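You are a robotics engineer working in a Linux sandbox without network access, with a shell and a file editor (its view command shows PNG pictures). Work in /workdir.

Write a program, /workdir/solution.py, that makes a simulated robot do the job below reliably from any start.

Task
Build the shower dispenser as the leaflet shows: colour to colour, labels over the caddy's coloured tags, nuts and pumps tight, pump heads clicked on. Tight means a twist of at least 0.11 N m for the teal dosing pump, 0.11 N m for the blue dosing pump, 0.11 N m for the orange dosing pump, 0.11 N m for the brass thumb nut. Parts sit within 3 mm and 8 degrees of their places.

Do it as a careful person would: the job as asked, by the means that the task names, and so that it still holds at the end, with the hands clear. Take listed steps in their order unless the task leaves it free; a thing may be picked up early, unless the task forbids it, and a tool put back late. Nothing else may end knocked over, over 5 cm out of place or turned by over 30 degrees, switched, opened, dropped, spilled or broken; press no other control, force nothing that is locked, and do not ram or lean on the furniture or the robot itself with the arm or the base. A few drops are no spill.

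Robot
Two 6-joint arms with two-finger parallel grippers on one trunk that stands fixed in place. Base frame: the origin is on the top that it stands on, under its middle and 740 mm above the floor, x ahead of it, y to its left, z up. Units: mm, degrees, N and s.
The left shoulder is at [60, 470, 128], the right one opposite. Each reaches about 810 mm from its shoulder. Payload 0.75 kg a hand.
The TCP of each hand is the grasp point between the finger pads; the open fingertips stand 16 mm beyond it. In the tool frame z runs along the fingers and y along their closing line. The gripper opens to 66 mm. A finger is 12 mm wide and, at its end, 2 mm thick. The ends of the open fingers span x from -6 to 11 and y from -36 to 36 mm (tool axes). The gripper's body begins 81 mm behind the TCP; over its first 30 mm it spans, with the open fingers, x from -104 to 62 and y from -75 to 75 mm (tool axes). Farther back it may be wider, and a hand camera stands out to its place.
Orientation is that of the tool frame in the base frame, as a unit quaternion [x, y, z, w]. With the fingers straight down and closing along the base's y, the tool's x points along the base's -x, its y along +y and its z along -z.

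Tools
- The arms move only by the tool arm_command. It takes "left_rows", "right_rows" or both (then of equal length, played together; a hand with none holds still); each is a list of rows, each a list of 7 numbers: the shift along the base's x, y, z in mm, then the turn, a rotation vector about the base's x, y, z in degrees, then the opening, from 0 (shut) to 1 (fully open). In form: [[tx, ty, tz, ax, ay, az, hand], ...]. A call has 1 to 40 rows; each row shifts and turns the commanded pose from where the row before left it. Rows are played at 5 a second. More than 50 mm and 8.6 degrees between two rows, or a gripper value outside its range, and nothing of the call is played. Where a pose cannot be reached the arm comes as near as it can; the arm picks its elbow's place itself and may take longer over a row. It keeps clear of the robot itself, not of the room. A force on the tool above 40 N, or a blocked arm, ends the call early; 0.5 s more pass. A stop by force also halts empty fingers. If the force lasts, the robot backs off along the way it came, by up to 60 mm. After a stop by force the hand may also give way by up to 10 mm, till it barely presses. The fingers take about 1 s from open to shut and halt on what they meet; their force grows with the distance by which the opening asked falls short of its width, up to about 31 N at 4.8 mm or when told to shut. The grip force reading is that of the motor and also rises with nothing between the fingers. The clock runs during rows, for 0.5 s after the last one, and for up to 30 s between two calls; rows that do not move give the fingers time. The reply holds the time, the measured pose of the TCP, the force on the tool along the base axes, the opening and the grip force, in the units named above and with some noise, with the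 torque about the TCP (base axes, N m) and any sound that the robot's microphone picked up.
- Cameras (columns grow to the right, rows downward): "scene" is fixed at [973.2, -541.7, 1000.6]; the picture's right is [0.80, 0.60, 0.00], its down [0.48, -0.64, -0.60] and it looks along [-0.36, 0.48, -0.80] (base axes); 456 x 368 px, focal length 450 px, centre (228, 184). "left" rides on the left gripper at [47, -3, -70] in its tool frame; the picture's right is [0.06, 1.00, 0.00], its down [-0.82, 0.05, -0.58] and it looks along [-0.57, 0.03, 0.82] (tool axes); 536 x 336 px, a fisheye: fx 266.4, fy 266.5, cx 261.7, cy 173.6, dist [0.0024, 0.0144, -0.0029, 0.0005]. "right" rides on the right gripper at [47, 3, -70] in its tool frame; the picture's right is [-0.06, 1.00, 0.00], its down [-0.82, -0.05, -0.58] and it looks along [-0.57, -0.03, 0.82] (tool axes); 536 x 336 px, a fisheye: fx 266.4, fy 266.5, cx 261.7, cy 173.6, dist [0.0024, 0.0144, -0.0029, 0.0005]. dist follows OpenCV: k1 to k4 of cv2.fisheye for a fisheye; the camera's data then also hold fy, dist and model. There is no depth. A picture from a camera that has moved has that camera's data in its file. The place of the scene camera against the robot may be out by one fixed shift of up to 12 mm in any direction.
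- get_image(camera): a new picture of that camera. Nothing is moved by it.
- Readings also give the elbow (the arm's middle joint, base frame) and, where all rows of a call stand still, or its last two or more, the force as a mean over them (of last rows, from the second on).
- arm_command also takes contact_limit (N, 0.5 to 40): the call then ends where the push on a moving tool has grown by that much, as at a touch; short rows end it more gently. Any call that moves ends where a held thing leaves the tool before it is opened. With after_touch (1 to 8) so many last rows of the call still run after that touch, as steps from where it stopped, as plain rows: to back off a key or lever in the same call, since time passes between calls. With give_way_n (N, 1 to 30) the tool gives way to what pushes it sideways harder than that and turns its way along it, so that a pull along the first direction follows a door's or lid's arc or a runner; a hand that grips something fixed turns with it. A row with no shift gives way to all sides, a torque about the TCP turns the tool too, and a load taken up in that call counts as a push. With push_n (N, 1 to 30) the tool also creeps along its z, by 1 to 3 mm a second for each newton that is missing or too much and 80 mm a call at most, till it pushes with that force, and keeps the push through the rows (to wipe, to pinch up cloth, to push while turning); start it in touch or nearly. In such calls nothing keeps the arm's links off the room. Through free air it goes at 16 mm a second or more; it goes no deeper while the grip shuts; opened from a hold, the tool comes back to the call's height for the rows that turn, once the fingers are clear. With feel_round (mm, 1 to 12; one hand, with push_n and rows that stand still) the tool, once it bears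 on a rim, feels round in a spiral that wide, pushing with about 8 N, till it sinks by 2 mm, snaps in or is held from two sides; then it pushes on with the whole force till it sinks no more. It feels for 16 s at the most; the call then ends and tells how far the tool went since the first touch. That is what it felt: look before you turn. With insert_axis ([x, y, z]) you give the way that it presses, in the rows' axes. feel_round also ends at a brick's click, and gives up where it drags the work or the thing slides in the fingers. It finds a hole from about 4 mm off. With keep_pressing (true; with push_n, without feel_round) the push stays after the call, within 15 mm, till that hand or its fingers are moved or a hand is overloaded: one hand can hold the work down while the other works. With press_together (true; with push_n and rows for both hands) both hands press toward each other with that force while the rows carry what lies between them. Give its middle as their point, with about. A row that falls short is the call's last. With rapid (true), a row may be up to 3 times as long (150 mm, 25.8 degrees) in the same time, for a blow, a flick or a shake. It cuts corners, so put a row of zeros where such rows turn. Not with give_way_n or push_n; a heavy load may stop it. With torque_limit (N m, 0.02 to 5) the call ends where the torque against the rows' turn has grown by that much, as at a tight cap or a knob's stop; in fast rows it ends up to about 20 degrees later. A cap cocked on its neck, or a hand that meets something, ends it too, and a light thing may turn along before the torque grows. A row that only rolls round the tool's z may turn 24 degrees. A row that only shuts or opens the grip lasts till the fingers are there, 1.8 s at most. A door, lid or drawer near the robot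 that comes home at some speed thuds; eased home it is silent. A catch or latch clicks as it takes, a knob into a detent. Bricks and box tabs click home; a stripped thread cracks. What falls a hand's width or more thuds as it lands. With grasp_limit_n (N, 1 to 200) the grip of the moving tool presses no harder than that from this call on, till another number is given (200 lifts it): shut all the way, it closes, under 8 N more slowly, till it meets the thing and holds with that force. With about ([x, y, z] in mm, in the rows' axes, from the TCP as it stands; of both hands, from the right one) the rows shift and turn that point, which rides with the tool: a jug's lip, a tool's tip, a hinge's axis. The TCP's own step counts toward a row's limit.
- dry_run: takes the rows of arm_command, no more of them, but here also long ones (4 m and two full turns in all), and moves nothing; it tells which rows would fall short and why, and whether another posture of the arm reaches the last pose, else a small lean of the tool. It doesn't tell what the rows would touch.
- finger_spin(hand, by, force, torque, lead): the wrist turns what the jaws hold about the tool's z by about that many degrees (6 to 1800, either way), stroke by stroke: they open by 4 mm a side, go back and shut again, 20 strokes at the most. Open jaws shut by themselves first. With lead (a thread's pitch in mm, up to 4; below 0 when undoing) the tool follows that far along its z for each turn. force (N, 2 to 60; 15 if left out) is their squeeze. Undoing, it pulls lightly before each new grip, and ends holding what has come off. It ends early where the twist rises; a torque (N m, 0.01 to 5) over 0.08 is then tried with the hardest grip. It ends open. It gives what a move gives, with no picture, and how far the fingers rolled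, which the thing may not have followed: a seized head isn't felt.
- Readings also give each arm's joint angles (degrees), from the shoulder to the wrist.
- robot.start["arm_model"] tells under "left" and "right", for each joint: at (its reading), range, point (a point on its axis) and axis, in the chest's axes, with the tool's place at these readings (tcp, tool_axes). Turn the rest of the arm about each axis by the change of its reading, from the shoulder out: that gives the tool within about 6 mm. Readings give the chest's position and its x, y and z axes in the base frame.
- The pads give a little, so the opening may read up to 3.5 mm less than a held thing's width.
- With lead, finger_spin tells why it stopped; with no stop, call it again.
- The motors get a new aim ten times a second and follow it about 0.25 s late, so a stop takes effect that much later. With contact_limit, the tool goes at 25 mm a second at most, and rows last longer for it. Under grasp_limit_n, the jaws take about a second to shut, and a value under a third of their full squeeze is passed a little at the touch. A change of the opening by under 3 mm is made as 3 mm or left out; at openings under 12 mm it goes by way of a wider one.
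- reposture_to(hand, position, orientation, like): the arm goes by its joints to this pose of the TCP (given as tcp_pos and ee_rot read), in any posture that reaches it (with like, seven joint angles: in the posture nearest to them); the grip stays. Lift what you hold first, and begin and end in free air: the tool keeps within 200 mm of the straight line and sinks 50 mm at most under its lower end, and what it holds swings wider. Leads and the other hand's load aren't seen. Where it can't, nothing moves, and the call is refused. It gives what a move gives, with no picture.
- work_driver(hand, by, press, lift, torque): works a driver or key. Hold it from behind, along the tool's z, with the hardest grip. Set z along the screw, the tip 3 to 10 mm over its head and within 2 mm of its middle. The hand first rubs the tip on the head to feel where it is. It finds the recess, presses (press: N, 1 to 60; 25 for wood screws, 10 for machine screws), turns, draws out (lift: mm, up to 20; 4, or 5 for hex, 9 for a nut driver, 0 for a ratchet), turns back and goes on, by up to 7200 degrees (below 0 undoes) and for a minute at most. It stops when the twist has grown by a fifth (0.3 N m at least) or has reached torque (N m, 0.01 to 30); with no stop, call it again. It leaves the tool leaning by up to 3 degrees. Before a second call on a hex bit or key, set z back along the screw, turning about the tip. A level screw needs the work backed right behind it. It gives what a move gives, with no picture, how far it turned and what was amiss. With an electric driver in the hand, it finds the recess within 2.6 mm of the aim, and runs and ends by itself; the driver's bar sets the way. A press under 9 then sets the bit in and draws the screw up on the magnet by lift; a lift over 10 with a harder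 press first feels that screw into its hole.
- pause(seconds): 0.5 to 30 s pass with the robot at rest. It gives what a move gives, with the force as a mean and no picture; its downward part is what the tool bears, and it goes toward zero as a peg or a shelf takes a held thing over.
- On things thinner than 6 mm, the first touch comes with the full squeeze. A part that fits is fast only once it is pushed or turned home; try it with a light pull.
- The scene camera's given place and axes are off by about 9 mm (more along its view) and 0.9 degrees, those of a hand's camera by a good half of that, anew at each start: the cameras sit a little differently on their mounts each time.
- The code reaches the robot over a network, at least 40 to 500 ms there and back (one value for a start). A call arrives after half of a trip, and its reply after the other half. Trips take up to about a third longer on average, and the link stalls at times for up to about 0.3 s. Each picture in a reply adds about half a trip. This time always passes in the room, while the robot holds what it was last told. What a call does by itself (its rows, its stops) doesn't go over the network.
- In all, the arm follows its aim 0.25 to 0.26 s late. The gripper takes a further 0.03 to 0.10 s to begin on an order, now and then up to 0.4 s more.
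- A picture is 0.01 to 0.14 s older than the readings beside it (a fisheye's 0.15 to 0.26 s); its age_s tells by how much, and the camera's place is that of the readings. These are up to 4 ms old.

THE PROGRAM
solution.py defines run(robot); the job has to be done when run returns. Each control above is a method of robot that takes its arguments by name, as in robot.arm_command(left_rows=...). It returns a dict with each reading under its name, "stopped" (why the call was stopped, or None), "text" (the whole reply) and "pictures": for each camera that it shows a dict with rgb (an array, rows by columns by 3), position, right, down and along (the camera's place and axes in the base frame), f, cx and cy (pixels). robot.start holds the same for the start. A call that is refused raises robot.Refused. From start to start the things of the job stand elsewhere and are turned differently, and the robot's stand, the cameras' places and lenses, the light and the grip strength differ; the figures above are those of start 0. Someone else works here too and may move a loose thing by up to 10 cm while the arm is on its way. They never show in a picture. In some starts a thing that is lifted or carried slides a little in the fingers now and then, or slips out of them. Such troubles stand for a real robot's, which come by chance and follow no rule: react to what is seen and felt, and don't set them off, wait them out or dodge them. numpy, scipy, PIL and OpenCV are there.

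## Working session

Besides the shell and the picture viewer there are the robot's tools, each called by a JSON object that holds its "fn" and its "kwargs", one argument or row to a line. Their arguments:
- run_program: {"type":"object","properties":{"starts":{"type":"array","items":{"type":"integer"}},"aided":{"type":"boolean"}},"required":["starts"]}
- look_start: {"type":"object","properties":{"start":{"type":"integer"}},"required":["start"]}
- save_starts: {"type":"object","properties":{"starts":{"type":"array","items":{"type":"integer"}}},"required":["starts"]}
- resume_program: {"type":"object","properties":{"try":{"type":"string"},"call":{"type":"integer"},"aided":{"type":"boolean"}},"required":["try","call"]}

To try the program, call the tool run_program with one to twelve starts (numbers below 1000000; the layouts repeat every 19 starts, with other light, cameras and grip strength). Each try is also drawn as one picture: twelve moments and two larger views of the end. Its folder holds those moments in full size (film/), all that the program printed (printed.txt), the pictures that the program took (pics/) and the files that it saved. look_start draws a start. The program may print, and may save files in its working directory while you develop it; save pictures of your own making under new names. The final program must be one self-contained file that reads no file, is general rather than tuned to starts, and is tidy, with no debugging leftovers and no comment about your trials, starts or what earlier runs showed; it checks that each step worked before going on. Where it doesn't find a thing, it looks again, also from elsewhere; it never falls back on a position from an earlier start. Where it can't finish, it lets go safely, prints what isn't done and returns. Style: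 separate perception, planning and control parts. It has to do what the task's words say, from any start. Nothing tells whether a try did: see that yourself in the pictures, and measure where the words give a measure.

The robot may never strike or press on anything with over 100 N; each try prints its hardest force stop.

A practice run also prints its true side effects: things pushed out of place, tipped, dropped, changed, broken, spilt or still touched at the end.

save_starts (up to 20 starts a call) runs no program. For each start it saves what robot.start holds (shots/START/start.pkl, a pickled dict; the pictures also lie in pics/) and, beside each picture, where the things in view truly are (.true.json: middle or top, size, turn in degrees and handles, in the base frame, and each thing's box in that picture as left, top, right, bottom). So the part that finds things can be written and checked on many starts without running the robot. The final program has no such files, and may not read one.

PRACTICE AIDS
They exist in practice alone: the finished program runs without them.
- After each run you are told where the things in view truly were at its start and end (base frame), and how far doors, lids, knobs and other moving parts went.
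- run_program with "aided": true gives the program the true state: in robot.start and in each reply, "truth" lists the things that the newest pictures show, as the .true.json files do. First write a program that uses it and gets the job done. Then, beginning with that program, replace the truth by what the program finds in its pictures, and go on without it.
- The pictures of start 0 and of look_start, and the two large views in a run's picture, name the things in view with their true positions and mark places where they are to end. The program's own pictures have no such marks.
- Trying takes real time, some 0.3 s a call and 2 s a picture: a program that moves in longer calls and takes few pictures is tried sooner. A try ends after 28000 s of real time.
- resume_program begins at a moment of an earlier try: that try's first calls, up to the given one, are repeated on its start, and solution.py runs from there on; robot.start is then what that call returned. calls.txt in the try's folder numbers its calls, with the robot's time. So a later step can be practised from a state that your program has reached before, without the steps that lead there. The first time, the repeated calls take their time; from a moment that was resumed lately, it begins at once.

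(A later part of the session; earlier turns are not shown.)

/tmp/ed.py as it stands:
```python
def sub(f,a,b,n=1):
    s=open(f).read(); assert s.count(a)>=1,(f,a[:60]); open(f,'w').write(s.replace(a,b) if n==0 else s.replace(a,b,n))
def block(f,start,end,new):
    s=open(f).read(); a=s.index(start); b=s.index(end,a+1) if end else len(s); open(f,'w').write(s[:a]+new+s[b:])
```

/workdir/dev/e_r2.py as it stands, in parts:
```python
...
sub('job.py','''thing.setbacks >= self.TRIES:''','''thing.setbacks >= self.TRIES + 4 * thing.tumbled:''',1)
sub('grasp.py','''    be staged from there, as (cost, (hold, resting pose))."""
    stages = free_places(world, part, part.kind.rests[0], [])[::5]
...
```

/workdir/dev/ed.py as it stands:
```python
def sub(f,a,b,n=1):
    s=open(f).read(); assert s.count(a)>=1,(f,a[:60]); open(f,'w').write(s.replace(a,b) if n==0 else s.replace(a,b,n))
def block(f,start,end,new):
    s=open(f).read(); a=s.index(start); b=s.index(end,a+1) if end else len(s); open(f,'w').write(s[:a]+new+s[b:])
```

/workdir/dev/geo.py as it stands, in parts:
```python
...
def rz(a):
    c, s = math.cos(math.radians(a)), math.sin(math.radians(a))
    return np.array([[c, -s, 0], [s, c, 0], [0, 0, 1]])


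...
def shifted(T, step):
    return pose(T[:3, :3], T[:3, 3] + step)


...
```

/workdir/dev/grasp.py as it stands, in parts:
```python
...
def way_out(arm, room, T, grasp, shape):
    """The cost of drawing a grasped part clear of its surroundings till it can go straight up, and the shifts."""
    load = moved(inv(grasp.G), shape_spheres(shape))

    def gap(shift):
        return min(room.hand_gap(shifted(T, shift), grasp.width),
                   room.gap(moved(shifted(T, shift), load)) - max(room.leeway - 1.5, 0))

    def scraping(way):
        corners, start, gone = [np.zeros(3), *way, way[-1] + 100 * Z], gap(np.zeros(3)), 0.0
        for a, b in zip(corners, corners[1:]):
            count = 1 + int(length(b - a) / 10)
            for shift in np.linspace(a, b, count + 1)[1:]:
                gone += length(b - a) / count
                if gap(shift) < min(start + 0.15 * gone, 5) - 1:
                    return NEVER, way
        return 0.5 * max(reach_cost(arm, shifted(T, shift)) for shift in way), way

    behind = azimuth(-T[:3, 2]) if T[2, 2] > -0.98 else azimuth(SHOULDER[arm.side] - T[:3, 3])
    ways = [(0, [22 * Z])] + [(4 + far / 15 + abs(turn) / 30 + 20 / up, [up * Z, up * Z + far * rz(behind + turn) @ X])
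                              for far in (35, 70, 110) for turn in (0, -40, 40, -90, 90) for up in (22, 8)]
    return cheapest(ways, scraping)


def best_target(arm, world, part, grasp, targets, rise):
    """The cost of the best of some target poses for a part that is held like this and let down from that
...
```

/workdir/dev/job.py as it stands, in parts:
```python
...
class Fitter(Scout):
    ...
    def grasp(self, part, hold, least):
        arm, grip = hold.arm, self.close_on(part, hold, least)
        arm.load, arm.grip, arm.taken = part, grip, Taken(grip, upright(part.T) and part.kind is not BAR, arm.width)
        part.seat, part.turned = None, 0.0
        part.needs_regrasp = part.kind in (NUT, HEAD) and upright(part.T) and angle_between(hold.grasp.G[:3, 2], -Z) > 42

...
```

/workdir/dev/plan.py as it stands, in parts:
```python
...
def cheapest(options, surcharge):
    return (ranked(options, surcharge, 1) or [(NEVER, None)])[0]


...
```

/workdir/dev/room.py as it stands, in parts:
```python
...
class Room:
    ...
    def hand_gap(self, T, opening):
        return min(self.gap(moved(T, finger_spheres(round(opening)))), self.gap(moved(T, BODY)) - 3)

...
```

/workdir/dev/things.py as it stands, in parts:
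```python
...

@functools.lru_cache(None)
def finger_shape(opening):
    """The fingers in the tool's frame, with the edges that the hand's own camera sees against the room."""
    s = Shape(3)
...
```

```bash
cd /workdir/dev; cat > e_w.py <<'E'
from ed import *
sub('grasp.py','''    ways = [(0, [22 * Z])] + [(4 + far / 15 + abs(turn) / 30 + 20 / up, [up * Z, up * Z + far * rz(behind + turn) @ X])
                              for far in (35, 70, 110) for turn in (0, -40, 40, -90, 90) for up in (22, 8)]
    return cheapest(ways, scraping)
''','''    ways = [(0, [22 * Z])]
    for far, turn, (up, slant) in itertools.product((35, 52, 70, 110), (0, -40, 40, -90, 90), ((22, 0), (8, 0), (20, 8))):
        ways.append((4 + far / 15 + abs(turn) / 30 + 20 / up + slant / 4,
                     [up * Z + aside * rz(behind + turn) @ X for aside in (slant, far)]))
    return cheapest(ways, scraping)
''',1)
sub('grasp.py','''    def gap(shift):
        return min(room.hand_gap(shifted(T, shift), grasp.width),''','''    @functools.lru_cache(None)
    def gap(*shift):
        return min(room.hand_gap(shifted(T, shift), grasp.width),''',1)
sub('grasp.py','gap(np.zeros(3)), 0.0','gap(0, 0, 0), 0.0',1)
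sub('grasp.py','if gap(shift) < min(start','if gap(*shift) < min(start',1)
E
python e_w.py; grep -n -A3 "^def shifted" geo.py; time python t_18.py; cat st_u3.py | head -50
```

```text
89:def shifted(T, step):
90-    return pose(T[:3, :3], T[:3, 3] + step)
91-
92-
heart [423.9 284.   22.2] tip [389.9 195.3  24. ]
leeway 0 3 1.0
    101 left 18.6 27.6 [406.3 291.4  37.9] z [0.79, -0.32, -0.52] x [-0.49, 0.17, -0.85] [array([-7.4,  3. , 20. ]), array([-48.3,  19.2,  20. ])] [ 32.6   7.8 148.3  13.6 -33.7  -8.3]
    103 left 18.6 34.6 [405.3 291.8  36.5] z [0.83, -0.33, -0.46] x [-0.44, 0.15, -0.89] [array([-7.4,  2.9, 20. ]), array([-48.4,  19.1,  20. ])] [ 33.   10.6 150.   12.3 -42.   -6.3]
    106 left 18.6 27.6 [404.4 292.1  35.1] z [0.85, -0.34, -0.4] x [-0.38, 0.13, -0.92] [array([-7.4,  2.9, 20. ]), array([-48.4,  19. ,  20. ])] [ 33.5  13.8 151.2  11.5 -50.4  -4.8]
  direct inf staged 129.2600399128795
  chosen [406.3 291.4  37.9] [ 0.8 -0.3 -0.5]
      [ 36.  -17.3 157.2  23.7 -27.8 -17.4] [363.4 308.4 127.4] 22.0
      [ 35.6 -12.6 156.4  24.1 -25.6 -17.7] [363.5 308.3  97.4] 19.6
      [ 35.3  -5.9 156.8  20.4 -29.1 -13.5] [362.6 308.8  66.5] 22.0
leeway 1.5 3 1.0
    99 left 18.6 34.6 [405.3 291.8  36.5] z [0.83, -0.33, -0.46] x [-0.44, 0.15, -0.89] [array([-7.4,  2.9, 20. ]), array([-48.4,  19.1,  20. ])] [ 33.   10.6 150.   12.3 -42.   -6.3]
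    100 left 18.6 34.6 [406.3 291.4  37.9] z [0.79, -0.32, -0.52] x [-0.49, 0.17, -0.85] [array([-7.4,  3. , 20. ]), array([-48.3,  19.2,  20. ])] [ 32.6   7.8 148.3  13.6 -33.7  -8.3]
    102 left 18.6 34.6 [404.4 292.1  35.1] z [0.85, -0.34, -0.4] x [-0.38, 0.13, -0.92] [array([-7.4,  2.9, 20. ]), array([-48.4,  19. ,  20. ])] [ 33.5  13.8 151.2  11.5 -50.4  -4.8]
  direct inf staged 128.71475587785665
  chosen [406.3 291.4  37.9] [ 0.8 -0.3 -0.5]
      [ 36.  -17.3 157.2  23.7 -27.8 -17.4] [363.4 308.4 127.4] 22.0
      [ 35.6 -12.6 156.4  24.1 -25.6 -17.7] [363.5 308.3  97.4] 18.3
      [ 35.3  -5.9 156.8  20.4 -29.1 -13.5] [362.6 308.8  66.5] 22.0
leeway 3 4 1.0
    96 left 18.6 34.6 [406.3 291.4  37.9] z [0.79, -0.32, -0.52] x [-0.49, 0.17, -0.85] [array([-7.4,  3. , 20. ]), array([-48.3,  19.2,  20. ])] [ 32.6   7.8 148.3  13.6 -33.7  -8.3]
    97 left 18.6 34.6 [405.3 291.8  36.5] z [0.83, -0.33, -0.46] x [-0.44, 0.15, -0.89] [array([-7.4,  2.9, 20. ]), array([-48.4,  19.1,  20. ])] [ 33.   10.6 150.   12.3 -42.   -6.3]
    100 left 18.6 27.6 [407.4 291.1  39.2] z [0.76, -0.3, -0.58] x [-0.55, 0.19, -0.82] [array([-7.4,  3. , 20. ]), array([-48.3,  19.3,  20. ])] [ 32.1   5.7 146.3  15.7 -25.8 -11. ]
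    100 left 18.6 34.6 [404.4 292.1  35.1] z [0.85, -0.34, -0.4] x [-0.38, 0.13, -0.92] [array([-7.4,  2.9, 20. ]), array([-48.4,  19. ,  20. ])] [ 33.5  13.8 151.2  11.5 -50.4  -4.8]
  direct inf staged 124.21475587785665
  chosen [406.3 291.4  37.9] [ 0.8 -0.3 -0.5]
      [ 36.  -17.3 157.2  23.7 -27.8 -17.4] [363.4 308.4 127.4] 22.0
      [ 35.6 -12.6 156.4  24.1 -25.6 -17.7] [363.5 308.3  97.4] 18.3
      [ 35.3  -5.9 156.8  20.4 -29.1 -13.5] [362.6 308.8  66.5] 22.0
leeway 4.5 4 1.1
    95 left 18.6 34.6 [406.3 291.4  37.9] z [0.79, -0.32, -0.52] x [-0.49, 0.17, -0.85] [array([-7.4,  3. , 20. ]), array([-48.3,  19.2,  20. ])] [ 32.6   7.8 148.3  13.6 -33.7  -8.3]
    97 left 18.6 34.6 [405.3 291.8  36.5] z [0.83, -0.33, -0.46] x [-0.44, 0.15, -0.89] [array([-7.4,  2.9, 20. ]), array([-48.4,  19.1,  20. ])] [ 33.   10.6 150.   12.3 -42.   -6.3]
    98 left 18.6 27.6 [407.4 291.1  39.2] z [0.76, -0.3, -0.58] x [-0.55, 0.19, -0.82] [array([-7.4,  3. , 20. ]), array([-48.3,  19.3,  20. ])] [ 32.1   5.7 146.3  15.7 -25.8 -11. ]
    100 left 18.6 34.6 [404.4 292.1  35.1] z [0.85, -0.34, -0.4] x [-0.38, 0.13, -0.92] [array([-7.4,  2.9, 20. ]), array([-48.4,  19. ,  20. ])] [ 33.5  13.8 151.2  11.5 -50.4  -4.8]
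  direct inf staged 123.2600399128795
  chosen [406.3 291.4  37.9] [ 0.8 -0.3 -0.5]
      [ 36.  -17.3 157.2  23.7 -27.8 -17.4] [363.4 308.4 127.4] 22.0
      [ 35.6 -12.6 156.4  24.1 -25.6 -17.7] [363.5 308.3  97.4] 18.3
      [ 35.3  -5.9 156.8  20.4 -29.1 -13.5] [362.6 308.8  66.5] 22.0
leeway 6 6 1.5
    36 left 18.6 27.6 [428.  283.3  46.6] z [-0.03, -0.01, -1.0] x [-0.93, 0.36, 0.02] [array([-7.1,  3.6, 20. ]), array([-46.4,  23.5,  20. ])] [27.1 19.1 99.6 -0.7 64.2  2.9]
    78 left 4.3 20.3 [405.5 240.3  25.6] z [0.52, -0.03, -0.85] x [-0.27, -0.95, -0.13] [array([-8. ,  0.5, 20. ]), array([-51.9,   3.2,  20. ])] [ 43.6  11.6 123.8 -49.5  28.8 152.7]
    95 left 18.6 34.6 [406.3 291.4  37.9] z [0.79, -0.32, -0.52] x [-0.49, 0.17, -0.85] [array([-7.4,  3. , 20. ]), array([-48.3,  19.2,  20. ])] [ 32.6   7.8 148.3  13.6 -33.7  -8.3]
    97 left 18.6 34.6 [405.3 291.8  36.5] z [0.83, -0.33, -0.46] x [-0.44, 0.15, -0.89] [array([-7.4,  2.9, 20. ]), array([-48.4,  19.1,  20. ])] [ 33.   10.6 150.   12.3 -42.   -6.3]
    98 left 18.6 34.6 [407.4 291.1  39.2] z [0.76, -0.3, -0.58] x [-0.55, 0.19, -0.82] [array([-7.4,  3. , 20. ]), array([-48.3,  19.3,  20. ])] [ 32.1   5.7 146.3  15.7 -25.8 -11. ]
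    100 left 18.6 34.6 [404.4 292.1  35.1] z [0.85, -0.34, -0.4] x [-0.38, 0.13, -0.92] [array([-7.4,  2.9, 20. ]), array([-48.4,  19. ,  20. ])] [ 33.5  13.8 151.2  11.5 -50.4  -4.8]
  direct inf staged 57.89102338238124
  chosen [428.  283.3  46.6] [-0. -0. -1.]
      [27.  14.9 95.  -0.8 73.1  2.9] [429.6 283.8 101.5] -1.1
leeway 8 33 2.8
    32 left 32.4 41.4 [421.8 284.6  30.1] z [0.35, 0.21, -0.91] x [-0.25, -0.92, -0.31] [array([-6.9, -4.1, 20. ]), array([-44.5, -26.8,  20. ])] [ 38.8  15.4 113.4 -34.   48.5 129.4]
    32 left 18.6 34.6 [428.  283.3  46.6] z [-0.03, -0.01, -1.0] x [-0.93, 0.36, 0.02] [array([-7.1,  3.6, 20. ]), array([-46.4,  23.5,  20. ])] [27.1 19.1 99.6 -0.7 64.2  2.9]
    34 left 18.6 34.6 [429.6 282.7  46.2] z [-0.09, 0.02, -1.0] x [-0.93, 0.36, 0.09] [array([-7.1,  3.6, 20. ]), array([-46.4,  23.5,  20. ])] [26.9 21.8 95.5 -0.4 69.6  2.5]
    35 left 18.6 34.6 [426.4 283.9  46.8] z [0.04, -0.03, -1.0] x [-0.93, 0.36, -0.05] [array([-7.1,  3.6, 20. ]), array([-46.4,  23.5,  20. ])] [ 27.3  16.6 103.6  -1.1  58.7   3.3]
    37 left 18.6 27.6 [424.8 284.5  46.9] z [0.1, -0.06, -0.99] x [-0.93, 0.35, -0.12] [array([-7.1,  3.6, 20. ]), array([-46.4,  23.6,  20. ])] [ 27.6  14.2 107.5  -1.6  53.2   3.8]
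    37 left 18.6 27.6 [431.1 282.1  45.8] z [-0.16, 0.04, -0.99] x [-0.92, 0.36, 0.16] [array([-7.1,  3.6, 20. ]), array([-46.4,  23.5,  20. ])] [26.7 24.6 91.4 -0.1 74.9  2.3]
  direct inf staged 53.4765651854346
  chosen [428.  283.3  46.6] [-0. -0. -1.]
      [27.  14.9 95.  -0.8 73.1  2.9] [429.6 283.8 101.5] -1.2
from devlib import *
R=pickle.load(open('/tmp/upper.pkl','rb')); rows=[]
B=np.array([(x,-93+150*s,266*s) for x in np.linspace(-213.5,213.5,86) for s in np.linspace(.6,1,25) if abs(x)>120])
np.set_printoptions(precision=0)
for d,tr,Q in R:
    if tr is None: continue
    P=apply(pose(rz(tr['yaw']),(*tr['centre'][:2],0)),B); A=[]
    for n,s,q,f,p in Q:
        T,ax,pts=chain(s,q)
        if abs(pts[2][1])>400: continue
        L=(P-pts[1])@(rz(SIGN[s]*q[0])@ry(q[1]))
        tube=np.linalg.norm(L-np.outer(L[:,2].clip(0,300),Z),axis=1); el=np.linalg.norm(L-UPPER_ARM,axis=1)
        A.append((tube.min(),el.min(),n,s[0],L[tube.argmin()],L[el.argmin()]-UPPER_ARM,np.array(f),np.array(p)))
    rows.append((d,min(A,key=lambda a:a[0]),min(A,key=lambda a:a[1]),[a[2] for a in A if a[1]<55]))
for d,a,_,_ in sorted(rows,key=lambda r:r[1][0])[:6]: print('tube',d,f'{a[0]:.0f}',a[2],a[3],a[4],a[6],a[7])
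for d,_,a,N in sorted(rows,key=lambda r:r[2][1])[:14]: print('elbow',d,f'{a[1]:.0f}',a[2],a[3],a[5],a[6],a[7],N[:14])
real	0m31.798s
user	0m31.703s
sys	0m0.248s
```

```bash
cd /workdir/dev && wc -l *.py | tail -40 && grep -n "LEEWAYS" *.py
```

```text
    11 tg10.py
    12 tg2.py
    21 tg3.py
    17 tg4.py
    24 tg5.py
     9 tg6.py
     7 tg7.py
    20 tg8.py
    27 tg9.py
    13 th1.py
   262 things.py
    57 things0.py
    16 ti1.py
     8 ti2.py
    23 ti3.py
    17 tj1.py
    15 tk1.py
    17 tm1.py
     7 tn1.py
    10 tn2.py
     7 tn3.py
    11 top.py
    12 tp1.py
    11 tp2.py
    10 tp3.py
     8 tp4.py
    16 tp5.py
    14 tp6.py
     4 tq1.py
    15 truthlib.py
    12 ts1.py
    10 ts2.py
    10 ts3.py
    13 tw1.py
     4 tx.py
    21 upics.py
    19 usurvey.py
    11 v1.py
     2 v2.py
  5566 total
job.py:291:LEEWAYS = (0, 1.5, 3, 4.5, 6, 8)
job.py:422:        found = (holds(self.arms, self.world, part, self.lift_needed(part), leeway=leeway) for leeway in LEEWAYS)
t_18.py:9:  for lee in LEEWAYS:
t_18b.py:9:for lee in LEEWAYS:
```

```bash
cd /workdir/dev && cat job.py
```

```text
from control import *
# ======================================================================================
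# The job: getting about and finding things
# ======================================================================================

CADDY_LOOKS = ((20, 0, 0), (30, 22, 75), (25, -22, -75), (45, 0, -150), (30, 8, 140))
AREA_LOOKS = {"left": (((640, 170), (15, 0, 100)), ((430, 190), (0, 0, 30)), ((400, 430), (5, 0, -130)),
                       ((470, 330), (20, 10, 150)), ((620, 440), (10, 0, 0)), ((580, 300), (5, -10, -60))),
              "right": (((560, -290), (15, 15, 90)), ((470, -300), (5, -20, -60)), ((510, -410), (0, 0, 0)))}
# Where the search for a large thing begins, and how far round that it goes.
FIRST_SEARCH = {CADDY: ([(470, 0)], 160), LEAFLET: ([(190, -80), (190, 80)], 100), PARTS_TRAY: ([(510, 320)], 130),
                BOTTLE_TRAY: ([(510, -320)], 130), BAR: ([(510, -400)], 110)}
WIDE_SEARCH = ([(x, y) for x in (380, 580) for y in range(-500, 501, 200)], 120)
PARKED = np.array([0.0, -24.0, 98.0, 0.0, 88.0, 0.0])
SAFE_HEIGHT, UNKNOWN_HEIGHT = 330.0, 135.0


def sits_at(part, local, seat):
    """Whether a part is on its seat, with that pose in the caddy's frame. A head may be anywhere on its way down its
    stem, and is righted as it is pressed home."""
    height, tilt = (9, 12) if part.kind is HEAD else (5, 6)
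    return length((local[:3, 3] - seat) / (5, 5, height)) < 1 and angle_between(local[:3, 2], Z) < tilt


class Scout:
    """Takes the hands' cameras to where they are needed."""

    def __init__(self, robot):
        self.robot, self.world = robot, World()
        self.arms = [Arm(robot, side) for side in SIDES]
        self.eyes = Eyes(robot, self.world, self.arms)
        self.views, self.sweeps = [], 0

    def park(self, *arms, table=0.0):
        for arm in arms:
            if np.abs(arm.q - PARKED).max() > 5:
                arm.follow(route(arm, Room(self.world.placed(arm.load), table), PARKED))
                self.carried(arm)

    def carried(self, arm):
        arm.strain = np.zeros(6)
        if arm.load:
            arm.load.T = arm.tool() @ arm.grip

    def travel(self, arm, goal, table=0.0):
        """Takes an arm to these joint angles, once the other one is out of the way."""
        if goal is None:
            raise Setback(f"the {arm.side} arm cannot reach that far")
        self.park(*[other for other in self.arms if other is not arm], table=table)
        arm.follow(route(arm, Room(self.world.placed(arm.load), table), goal))
        self.carried(arm)
        miss = step_between(arm.tool(), arm.model.tool(goal))
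        if length(miss[:3]) > 20 or length(miss[3:]) > 5:
            raise Setback(f"the {arm.side} arm did not arrive")

    def look(self, arm, target, distance, posture):
        """A picture, if it can be had, from high enough to clear whatever has not been seen yet."""
        goal = viewpoint(arm, Room(self.world.placed(), UNKNOWN_HEIGHT), np.asarray(target, float), distance, *posture)
        if goal is None or arm.load:
            return []
        arm.opening = FULL_OPENING
        self.travel(arm, goal, UNKNOWN_HEIGHT)
        return [self.eyes.take(arm)]

    def look_from(self, subject, target, direction, distance=200, arms=None):
        stand = vantage([arm for arm in arms or self.arms if not arm.load], self.world, subject, target, direction, distance)
        if stand is None:
            return []
        if stand[0].tool()[2, 3] > SAFE_HEIGHT - 50:
            stand[0].opening = FULL_OPENING
        self.travel(*stand)
        return [self.eyes.take(stand[0])]

    def rise_and_park(self):
        """Takes both hands aside, high over everything, before anything has been seen."""
        for arm in self.arms:
            raised = arm.q.copy()
            while fk(arm.side, raised)[2, 3] < SAFE_HEIGHT:
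                raised[1] -= 1
            arm.follow([raised, PARKED])

    def search(self, things, views, wide=False):
        """Finds things in pictures: the large ones by their outlines, the others by their colours."""
        for thing in (thing for thing in things if thing.kind in FIRST_SEARCH and thing.kind is not BAR):
            self.eyes.find([thing], views, *(WIDE_SEARCH if wide else FIRST_SEARCH[thing.kind]))
        self.eyes.find([thing for thing in things if thing.kind is BOTTLE], views)
        if self.world.bar in things:
            self.eyes.find([self.world.bar], views, *(WIDE_SEARCH if wide else FIRST_SEARCH[BAR]))
        self.eyes.find([thing for thing in things if thing.kind in (PUMP, HEAD, NUT)], views)

    def survey(self):
        """Looks over the whole table, calibrates arms and cameras on what it sees, and finds everything."""
        world, eyes = self.world, self.eyes
        self.rise_and_park()
        views = [eyes.take()]
        self.search([world.caddy], views)
        if world.caddy.T is None:
            self.search([world.caddy], views + self.look_everywhere(), wide=True)
        if world.caddy.T is None:
            raise Setback("the caddy cannot be found")
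        for arm in self.arms:
            for posture in CADDY_LOOKS:
                views += self.look(arm, world.caddy.heart(), 240, posture)
            for place, posture in AREA_LOOKS[arm.side]:
                views += self.look(arm, (*place, 20), 300, posture)
        eyes.learn_fingers(views)
        if not eyes.learn_arms(views):
            raise Setback("the caddy does not show well enough to calibrate the arms on it")
        rest = [world.leaflet] + world.trays + world.parts
        self.search(rest, views)
        note("surveyed", [(t.name, round(t.proof, 2)) for t in [world.caddy] + rest if t.proof < 0.4])  #D
        if any(thing.T is None for thing in rest):
            views += self.look_everywhere()
            self.search([thing for thing in rest if thing.T is None], views, wide=True)
        eyes.learn_from_parts(views)
        for arm in self.arms if world.leaflet.T is not None else ():
            arm.beside = Room([(world.leaflet.shape, world.leaflet.T)])
        self.views = views

    def look_round(self, point):
        """Pictures of the table round a point, by the fixed camera and the nearest free hand."""
        self.park(*self.arms)
        arm = min(self.arms, key=lambda arm: length(point - SHOULDER[arm.side]) + 1000 * bool(arm.load))
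        views = [self.eyes.take()]
        for posture in ((5, 0, 0), (25, 20, 80), (15, -20, -80)):
            views += self.look(arm, (point[0], point[1], 20), 300, posture)
        return views

    def look_everywhere(self):
        """Pictures of the whole table, each time from other sides."""
        self.park(*self.arms)
        self.sweeps += 1
        return [view for arm in self.arms for place, (outward, sideways, roll) in AREA_LOOKS[arm.side] + (((450, 0), (20, 0, 0)),)
                for view in self.look(arm, (*place, 20), 300, (outward, sideways, wrap(roll + 110 * self.sweeps, 300)))]

    def look_closer(self, part, views):
        """Sees from close by which way up a part lies that these views show."""
        for view in self.look_from(part, part.heart(), unit(Z + 0.3 * rz(120 * part.setbacks) @ X), 170):
            self.eyes.find([part], views + [view], [part.heart()])
            if part.T is not None:
                self.eyes.check(part, [view])

    def relocate(self, part):
        """Looks for a part that is not where it was: first round that place, then all over the table."""
        last = None if part.T is None else part.heart()
        part.T, part.seat, part.label_read, views = None, None, False, []
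        part.tumbled = part.handled and part.kind in (NUT, HEAD)
        for wide in (False, True)[last is None:]:
            views += self.look_everywhere() if wide else self.look_round(last)
            self.eyes.check_caddy(views)
            if part.kind is BAR and not wide:
                self.eyes.find([part], views, [last], 120)
            else:
                self.search([part], views, wide)
            if part.T is not None and part.tumbled:
                self.look_closer(part, views)
            note("relocate", part.name, wide, part.proof, part.T is not None and part.heart(), part.T is not None and part.T[:3, 2], tru(self, part))  #D
            if part.proof > (0.25 if wide else 0.36):
                self.views = views
                return
        part.T = None
        raise Setback(f"the {part.name} cannot be found")

    def follow_caddy(self, views):
        """Finds the caddy in these pictures or, failing that, in new ones."""
        if not self.eyes.check_caddy(views, (8, 30)):
            note("caddy lost", self.eyes.proof)  #D
            self.find_caddy()

    def find_caddy(self):
        if not self.eyes.check_caddy(self.look_round(self.world.caddy.heart()), (8, 50, 120)):
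            raise Setback("the caddy cannot be found")

    def read_label(self, bottle):
        if bottle.T is None:
            self.relocate(bottle)
        for k in range(6):
            doubtful = self.eyes.read_label(bottle, self.views)
            if not doubtful:
                bottle.label_read = True
                return
            T = doubtful[k % len(doubtful)]
            self.views += self.look_from(bottle, apply(T, LABEL), unit(0.7 * Z - T[:3, 1]))
        raise Setback(f"the label of the {bottle.name} cannot be made out", bottle)

    def read_tags(self):
        caddy, views = self.world.caddy, []
        for turn in (35, -35, 215, 145, 0, 180):
            front = np.sign(caddy.T[0, 1]) * rz(turn) @ caddy.T[:3, 1]
            tag = apply(caddy.T, TAG * (1, -np.sign(front @ caddy.T[:3, 1]), 1))
            views += self.look_from(caddy, tag, unit(front + 0.8 * Z), 220)
            self.follow_caddy(views[-1:] or [self.eyes.take()])
            self.eyes.read_tags(views)
            if self.world.socket:
                note("tags", self.world.socket, len(views))  #D
                return
        raise Setback("the caddy's tags cannot be made out")

    def look_from_front(self, part, target, turn, arms=None):
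        return self.look_from(part, target, unit(0.9 * Z - rz(turn) @ self.world.caddy.T[:3, 1]), 190, arms)

    def measure(self, part, seat, views):
        """The pose in the caddy's frame that these views show for a part near a seat; None if it is not there."""
        self.eyes.anchor(views)
        part.T = self.world.caddy.T @ pose(p=seat)
        T = self.eyes.measure(part, views)
        note("measured", part.name, T is not None and untwist(inv(self.world.caddy.T) @ T), self.eyes.proof)  #D
        return None if T is None else inv(self.world.caddy.T) @ T

    def inspect(self, part, arm):
        """Makes sure that a part sits at its seat, as seen from where the arm is or, in doubt, from the sides."""
        world, seat, views = self.world, part.seat, []
        for turn in (None, 40, -40):
            new = [self.eyes.take(arm)] if turn is None else self.look_from_front(part, part.heart(), turn)
            views, part.seat = views + new, None
            caddy_shows = bool(new) and self.eyes.check_caddy(new, (8,) if turn is None else (8, 30))
            world.seat(part, seat)
            there = (caddy_shows or turn is None) and self.eyes.check_fitted(part, new)
            local = inv(world.caddy.T) @ part.T
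            note("inspect", part.name, len(views), there, local[:3, 3], azimuth(local[:, 0]), self.eyes.proof, tru(self, part))  #D
            if there and sits_at(part, local, seat):
                break
        else:
            part.seat = None
            local = self.measure(part, seat, views)
        if part.fast or local is not None and sits_at(part, local, seat):
            part.swivel = 0.0 if local is None else azimuth(local[:, 0])
            world.seat(part, seat)
        elif local is None:
            raise Setback(f"the {part.name} is not on the caddy", part)
        else:
            part.T = world.caddy.T @ local
            raise Setback(f"the {part.name} sits askew")

    def check_label(self, bottle):
        """Sees from the front that a bottle in the caddy does not show a plain face there."""
        views = self.look_from_front(bottle, apply(bottle.T, LABEL), 0)
        if views and self.eyes.check_caddy(views):
            evidence = self.eyes.label_evidence(bottle, bottle.T, views)
            note("label", evidence)  #D
            if evidence < -1:
                bottle.seat, bottle.label_read, self.views = None, False, views
                raise Setback(f"the label of the {bottle.name} is not over its tag")

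    def gauge(self, part, target, turn):
        """The pose in the caddy's frame that two pictures from the front show for a fitted part; None if they do not."""
        seat, views = part.seat, [view for side in (1, -1) for view in self.look_from_front(part, target, side * turn)]
        part.seat = None
        local = self.measure(part, seat, views) if views and self.eyes.check_caddy(views) else None
        self.world.seat(part, seat)
        return local

    def check_bar(self, bar):
        """Sees that neither end of the bar has stayed on top of its stud."""
        local = self.gauge(bar, bar.heart() - 30 * Z, 20)
        if local is not None and max(apply(local, x * X)[2] for x in STUDS) > BAR_SEAT + 9:
            bar.T, bar.seat = self.world.caddy.T @ local, None
            raise Setback(f"the {bar.name} is not down")

    def check_head(self, head):
        """Sees that a head is not perched to one side on top of its stem. Tells whether it is seen to be home."""
        local, mount = self.gauge(head, head.heart(), 40), MOUNTS[HEAD]
        if local is None:
            return False
        if not sits_at(head, local, head.seat) or local[2, 3] + length(local[:2, 3] - head.seat[:2]) > mount.loose + 4:
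            head.T, head.seat = self.world.caddy.T @ local, None
            raise Setback(f"the {head.name} sits askew")
        return local[2, 3] < mount.home + 2


# ======================================================================================
# The job: handling things
# ======================================================================================

# How a part lay in the fingers when it was gripped, whether it stood upright then, and the fingers' width.
Taken = collections.namedtuple("Taken", "grip level width")
# An opening that a part has to pass on its way down. Heights count from where the part is let go: that of the mouth
# and, for each stage of going in, the one to aim for and the one that shows that the part has got there. The tips are
# the part's leading points; stir and swing help it in where it catches.
Gate = collections.namedtuple("Gate", "mouth stages tips stir swing")
# How a part goes on: its heights on the caddy when let go and when home, the rise from which it is let down, and the gates.
Mount = collections.namedtuple("Mount", "loose home rise gates")
MOUNTS = {
    BOTTLE: Mount(SOCKET_FLOOR, SOCKET_FLOOR, 40, [Gate(19.3, ((10, 15.5), (-4, 4)), [0 * Z], 4.5, 2)]),
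< truncated lines 285-537 >
..., arm.tries, step_between(low @ arm.grip, arm.tool() @ arm.grip), tru(self, arm.load))  #D
            if part.kind is HEAD:
                through = self.wedge(arm, target, gate, 1 + 0.6 * attempt)
            else:
                through = all(self.sinks(arm, target, gate, *stage) for stage in gate.stages)
            if through or threaded and attempt == 2:
                return
            arm.relax()
            self.lower(arm, target, gate.mouth + 18)
            if threaded:
                self.eyes.check_caddy([self.watch_load(arm)])
        part.needs_regrasp = part.kind is not BAR
        raise Setback(f"the {part.name} does not go on")

    def put_on(self, part, x):
        """Puts a part on the caddy, that far along it, and sees that it sits there."""
        mount = MOUNTS[part.kind]
        if part.kind is BOTTLE and not part.label_read:
            self.read_label(part)
        arm, local = self.bring(part, (x, 0, mount.loose), mount.rise)
        arm.heard = ""
        for gate in mount.gates:
            self.enter(arm, local, gate, gate is not mount.gates[0])
        self.release(arm)
        part.fast = part.kind is HEAD and "snap" in arm.heard
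        self.world.seat(part, (x, 0, mount.home if part.fast else mount.loose))
        self.inspect(part, arm)

    def find_again(self, part, arm):
        """Finds a fitted part exactly, in the picture of the hand that is about to work on it."""
        views = [self.eyes.take(arm)]
        anchored = part.kind is HEAD and self.eyes.check_caddy(views, (8, 30))
        if not (self.eyes.check_fitted(part, views) or anchored):
            self.withdraw(arm)
            self.inspect(part, arm)
            raise Setback(f"the {part.name} does not show under the hand")

    def stroke(self, part, arm, angle, pace):
        """Takes a screw between the fingers from straight above and turns it; returns whether it resisted."""
        arm.roll(-SIGN[arm.side] * arm.q[5] - np.sign(angle) * max(abs(angle) / 2, 60))
        before = part.T  #D
        self.find_again(part, arm)
        T = screwing_pose(part.T[:3, 3] + 21.5 * Z, azimuth(-arm.tool()[:3, 0])) @ pose(p=-X)
        dbg = ("z", part.T[2, 3], step_between(before, part.T)[:2], self.eyes.proof)  #D
        if length(step_between(arm.tool(), T)[:3]) > 5:
            arm.line(T, pace=8)
        arm.settle(T, tolerance=1.0)
        arm.set_fingers(0)
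        if abs(arm.width - part.kind.grips[0].width + 1.5) > 3.5:
            raise Setback(f"the fingers missed the {part.name}")
        start = arm.q[5]
        resisted = "torque" in (arm.roll(angle, pace, torque_limit=TIGHT if angle > 0 else 1.0) or "")
        gone, mount = SIGN[arm.side] * (arm.q[5] - start), MOUNTS[part.kind]
        note("stroke", *dbg, arm.tries, gone, resisted, arm.twist, arm.width, arm.heard)  #D
        part.turned += gone
        sunk = part.seat[2] - max(mount.loose - PITCH[part.kind] * max(part.turned, 0) / 360, mount.home)
        part.T, part.seat = shifted(part.T, -sunk * Z), part.seat - sunk * Z
        return resisted

    def snug(self, part, arm):
        """The wrist springs back after a stop, so it is turned on by small steps till it has given a firm twist."""
        most = 0.0
        for step in (5, 2, 2, 2, 2):
            arm.roll(step, 2.5)
            note("last", part.turned, arm.twist)  #D
            most = max(most, arm.twist)
            if most > TIGHT + WRIST_FRICTION:
                break
        print(f"The {part.name} is screwed down; the wrist read {most:.2f} N m.")

    def tighten(self, part):
        """Screws a part down, stroke by stroke, till it resists twice running with its whole thread run in."""
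        mount, point, wide = MOUNTS[part.kind], part.T[:3, 3] + 21 * Z, part.kind.grips[0].width + 12
        thread = 360 * (mount.loose - mount.home) / PITCH[part.kind]
        arm = min(self.arms, key=lambda arm: screwing_cost(arm, point))
        T = screwing_pose(point, azimuth(point - SHOULDER[arm.side]))
        high = max(up for up in range(25, 56, 5) if up == 25 or reach_cost(arm, shifted(T, up * Z)) < 12)
        arm.opening, arm.heard = wide, ""
        self.travel(arm, arm.model.joints_for(shifted(T, high * Z)))
        self.eyes.check_caddy([self.eyes.take(arm)], (8, 30))
        stops, most = 0, part.turned + thread + 1100
        while stops < 2:
            if part.turned > most:
                raise Setback(f"the {part.name} does not get tight")
            stops = stops + 1 if self.stroke(part, arm, *((40, 5) if stops else (300, 12))) else 0
            if stops == 2 and part.turned > thread - 270:
                self.snug(part, arm)
            arm.set_fingers(wide)
        part.fast = part.turned > thread - 270
        if not part.fast:
            self.stroke(part, arm, -min(part.turned + 90, 300), 8)
            arm.set_fingers(wide)
        arm.roll(-SIGN[arm.side] * arm.q[5])
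        self.withdraw(arm)
        self.inspect(part, arm)
        if not part.fast:
            raise Setback(f"the {part.name} binds before it is down")

    def press_home(self, head):
        """Presses a head down with the fingertips till it is heard to snap, or else is seen to be home. It takes on
        their lean, so they stand straight."""
        def stance(arm, lean, up):
            top = apply(head.T, (18 + up) * Z)
            return pose(rz(azimuth(top - SHOULDER[arm.side])) @ ry(180 - lean), top) @ pose(p=-FINGERTIP)

        def best(arms, up, weight):
            return min(((weight * lean + reach_cost(arm, stance(arm, lean, up)), arm, lean)
                        for arm in arms for lean in (0, 1, 2, 3, 4, 6, 9, 13)), key=lambda option: option[0])[1:]

        self.check_head(head)
        arm, lean = best(self.arms, 6, 12)
        arm.opening = 30
        self.travel(arm, arm.model.joints_for(stance(arm, best([arm], 25, 3)[1], 25)))
        self.find_again(head, arm)
        arm.opening, arm.heard = 6, ""
        arm.line(stance(arm, lean, 5), pace=5)
        arm.settle(stance(arm, lean, 5), FINGERTIP, tolerance=1.0)
        note("press", arm.side, lean, arm.width)  #D
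        arm.shift(-11 * Z, pace=4)
        arm.push(36, 14, FINGERTIP)
        arm.relax()
        arm.line(stance(arm, best([arm], 25, 3)[1], 25), pace=8)
        arm.set_fingers(30)
        head.fast = "snap" in arm.heard or self.check_head(head)
        head.seat[2] = MOUNTS[HEAD].home if head.fast else head.seat[2]
        self.inspect(head, arm)
        if not head.fast:
            raise Setback(f"the {head.name} does not click on")

    def aim_nozzle(self, head):
        """Swivels a head on its stem, so that its nozzle points to the front."""
        world, front = self.world, self.world.caddy.T @ pose(p=head.seat)
        head.T = front @ pose(rz(head.swivel))
        _, plan = plan_transfer(world, head, holds(self.arms, world, head, 0), [front], 0)
        if plan is None:
            raise Setback(f"there is no way to take hold of the {head.name}")
        arm = plan[0].arm
        self.close_on(head, plan[0], 0.18)
        arm.line(turned(arm.tool(), step_between(head.T, front)[5], apply(inv(arm.tool()), head.heart())), pace=3)
        arm.relax()
        arm.set_fingers(plan[0].opening)
        self.withdraw(arm)
        self.inspect(head, arm)
        if abs(head.swivel) > MOST_SWIVEL:
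            raise Setback(f"the nozzle of the {head.name} does not point to the front")


# ======================================================================================
# The job: the steps in their order
# ======================================================================================


class Job(Fitter):
    TRIES = 5

    def place_caddy(self):
        """Slides the caddy to where the hands can reach straight down to all its screws."""
        world = self.world
        places = caddy_places(self.arms, world)
        if not places:
            raise Setback("there is no place at which the caddy can be worked on")
        _, place, blocking = places[0]
        hemmed = [part for part in hemmed_in(self.arms, world, place) if part not in blocking]
        note("caddy to", place[:2, 3], azimuth(place[:, 0]), [t.name for t in blocking], [t.name for t in hemmed], working_cost(self.arms, place))  #D
        for part in blocking + hemmed:
            if not self.clear_away(part, place) and part in blocking:
                raise Setback(f"the {part.name} cannot be moved out of the caddy's way")
        self.drag_caddy(place)
        if working_cost(self.arms, world.caddy.T) > working_cost(self.arms, place) + 20:
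            raise Setback("the caddy did not come to its place")

    def clear_away(self, part, place):
        """Sets a part down where it is well clear of the caddy on its way to that place; tells whether it could."""
        world, mount = self.world, MOUNTS[part.kind]
        keep_out = world.built_at(place) + [(world.caddy.shape, stepped(world.caddy.T, step_between(world.caddy.T, place) / 2))]
        targets = alike(place @ pose(p=(self.station(part), 0, mount.loose)), part.kind.period)
        _, staging = plan_staging(self.arms, world, part, self.choices(part), targets, mount.rise, keep_out)
        note("clear", part.name, _, staging and (staging[0].arm.side, staging[0].grasp.width, staging[1][:2, 3]))  #D
        if staging:
            self.set_aside(part, *staging)
        return bool(staging)

    def station(self, part):
        """How far along the caddy a part belongs."""
        if part.kind is NUT:
            return STUDS[self.world.nuts.index(part)]
        return self.world.socket.get(part.paint, 0.0)

    def seek(self, part):
        """Looks for a lost part. Once it has been sought on the table in vain, it may hang askew at its own seat."""
        caddy, seat, views = self.world.caddy, (self.station(part), 0, MOUNTS[part.kind].loose), []
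        for turn in (40, -40) if part.setbacks else ():
            views += self.look_from_front(part, apply(caddy.T, seat), turn)
        local = self.measure(part, seat, views) if views and self.eyes.check_caddy(views) else None
        part.T = None if local is None else caddy.T @ local
        if part.T is None:
            self.relocate(part)

    def fit(self, part):
        """Puts a part on and makes it fast, as far as that is still to do."""
        if part.kind is BOTTLE and working_cost(self.arms, self.world.caddy.T) > 100:
            self.empty_hands()
            self.place_caddy()
        if part.T is None:
            self.seek(part)
        if part.seat is None:
            self.put_on(part, self.station(part))
        if part.kind is BOTTLE:
            self.check_label(part)
        elif part.kind is BAR:
            self.check_bar(part)
        elif not part.fast:
            (self.press_home if part.kind is HEAD else self.tighten)(part)
        if part.kind is HEAD and abs(part.swivel) > MOST_SWIVEL:
            self.aim_nozzle(part)
        part.done = True

    def free_hands(self):
        """Brings the hands clear after a setback. Returns the part that has slipped out of one, if any."""
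        world, dropped = self.world, None
        for arm in self.arms:
            arm.relax()
            if arm.load:
                arm.set_fingers(0)
            if arm.load is world.caddy or arm.load and arm.width < 1:
                dropped = arm.load
                self.release(arm)
            elif arm.load:
                arm.load.T = arm.tool() @ arm.grip
                if self.lift_needed(arm.load):
                    arm.shift(self.lift_needed(arm.load) * Z, pace=8)
            elif Room(world.placed()).hand_gap(arm.tool(), arm.width) < 20:
                arm.set_fingers(arm.opening or arm.width + 9)
                self.withdraw(arm)
        return dropped

    def recover(self, lost):
        """Finds out, after a setback, where the caddy and a part that was lost are now."""
        missing = self.free_hands() or lost
        if missing in self.world.parts and missing.seat is None:
            self.relocate(missing)
        elif self.world.caddy.T is not None:
            self.find_caddy()

    def attempt(self, action, *arguments):
        """Does something, and returns the setback that it meets, if any."""
        try:
            action(*arguments)
        except (Setback, self.robot.Refused, ValueError) as trouble:
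            print(f"Setback: {trouble}.")
            note("SETBACK", trouble)  #D
            return trouble if isinstance(trouble, Setback) else Setback(str(trouble))
        return None

    def work_on(self, thing, action):
        """Does a step for a thing, with hands that hold nothing else."""
        self.empty_hands(thing)
        action(thing)

    def empty_hands(self, keep=None):
        for arm in self.arms:
            if arm.load not in (None, keep):
                self.put_down(arm)

    def persist(self, action, things):
        """Does the same step for some things. One that meets a setback is tried again after the others."""
        waiting, failure = collections.deque(things), None
        for thing in things:
            thing.setbacks = 0
        while waiting:
            thing = waiting.popleft()
            trouble = self.attempt(self.work_on, thing, action)
            if trouble is None:
                checkpoint(self, thing.name)  #D
                continue
            for troubled in {thing, trouble.lost or thing}:
                troubled.setbacks += 1
            thing.needs_regrasp |= thing.setbacks == 2 and thing.kind is not BAR
            self.attempt(self.recover, trouble.lost)
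            if thing.setbacks >= self.TRIES + 4 * thing.tumbled:
                failure = trouble
            elif self.holder(thing) or thing.seat is not None:
                waiting.appendleft(thing)
            else:
                waiting.append(thing)
        if failure:
            raise failure

    def build(self):
        world = self.world
        if world.caddy.T is None:  #R
            self.persist(lambda _: self.survey(), [world.caddy])
        if not world.socket:  #R
            self.persist(self.read_label, world.bottles)
            self.persist(lambda _: self.place_caddy(), [world.caddy])
            self.persist(lambda _: self.read_tags(), [world.caddy])
        for parts in (world.bottles, [world.bar], world.nuts, world.pumps, world.heads):
            parts = [part for part in parts if not part.done]  #D
            self.persist(self.fit, parts)

    def finish(self):
        """Empties the hands and takes them aside, and prints what is not done."""
        self.attempt(self.free_hands)
        for arm in self.arms:
            if arm.load:
                self.attempt(self.put_down, arm)
            self.attempt(self.park, arm)
        left = [part.name for part in self.world.parts if not part.done]
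        print(f"Not done: {', '.join(left)}." if left else "The dispenser is built.")
```

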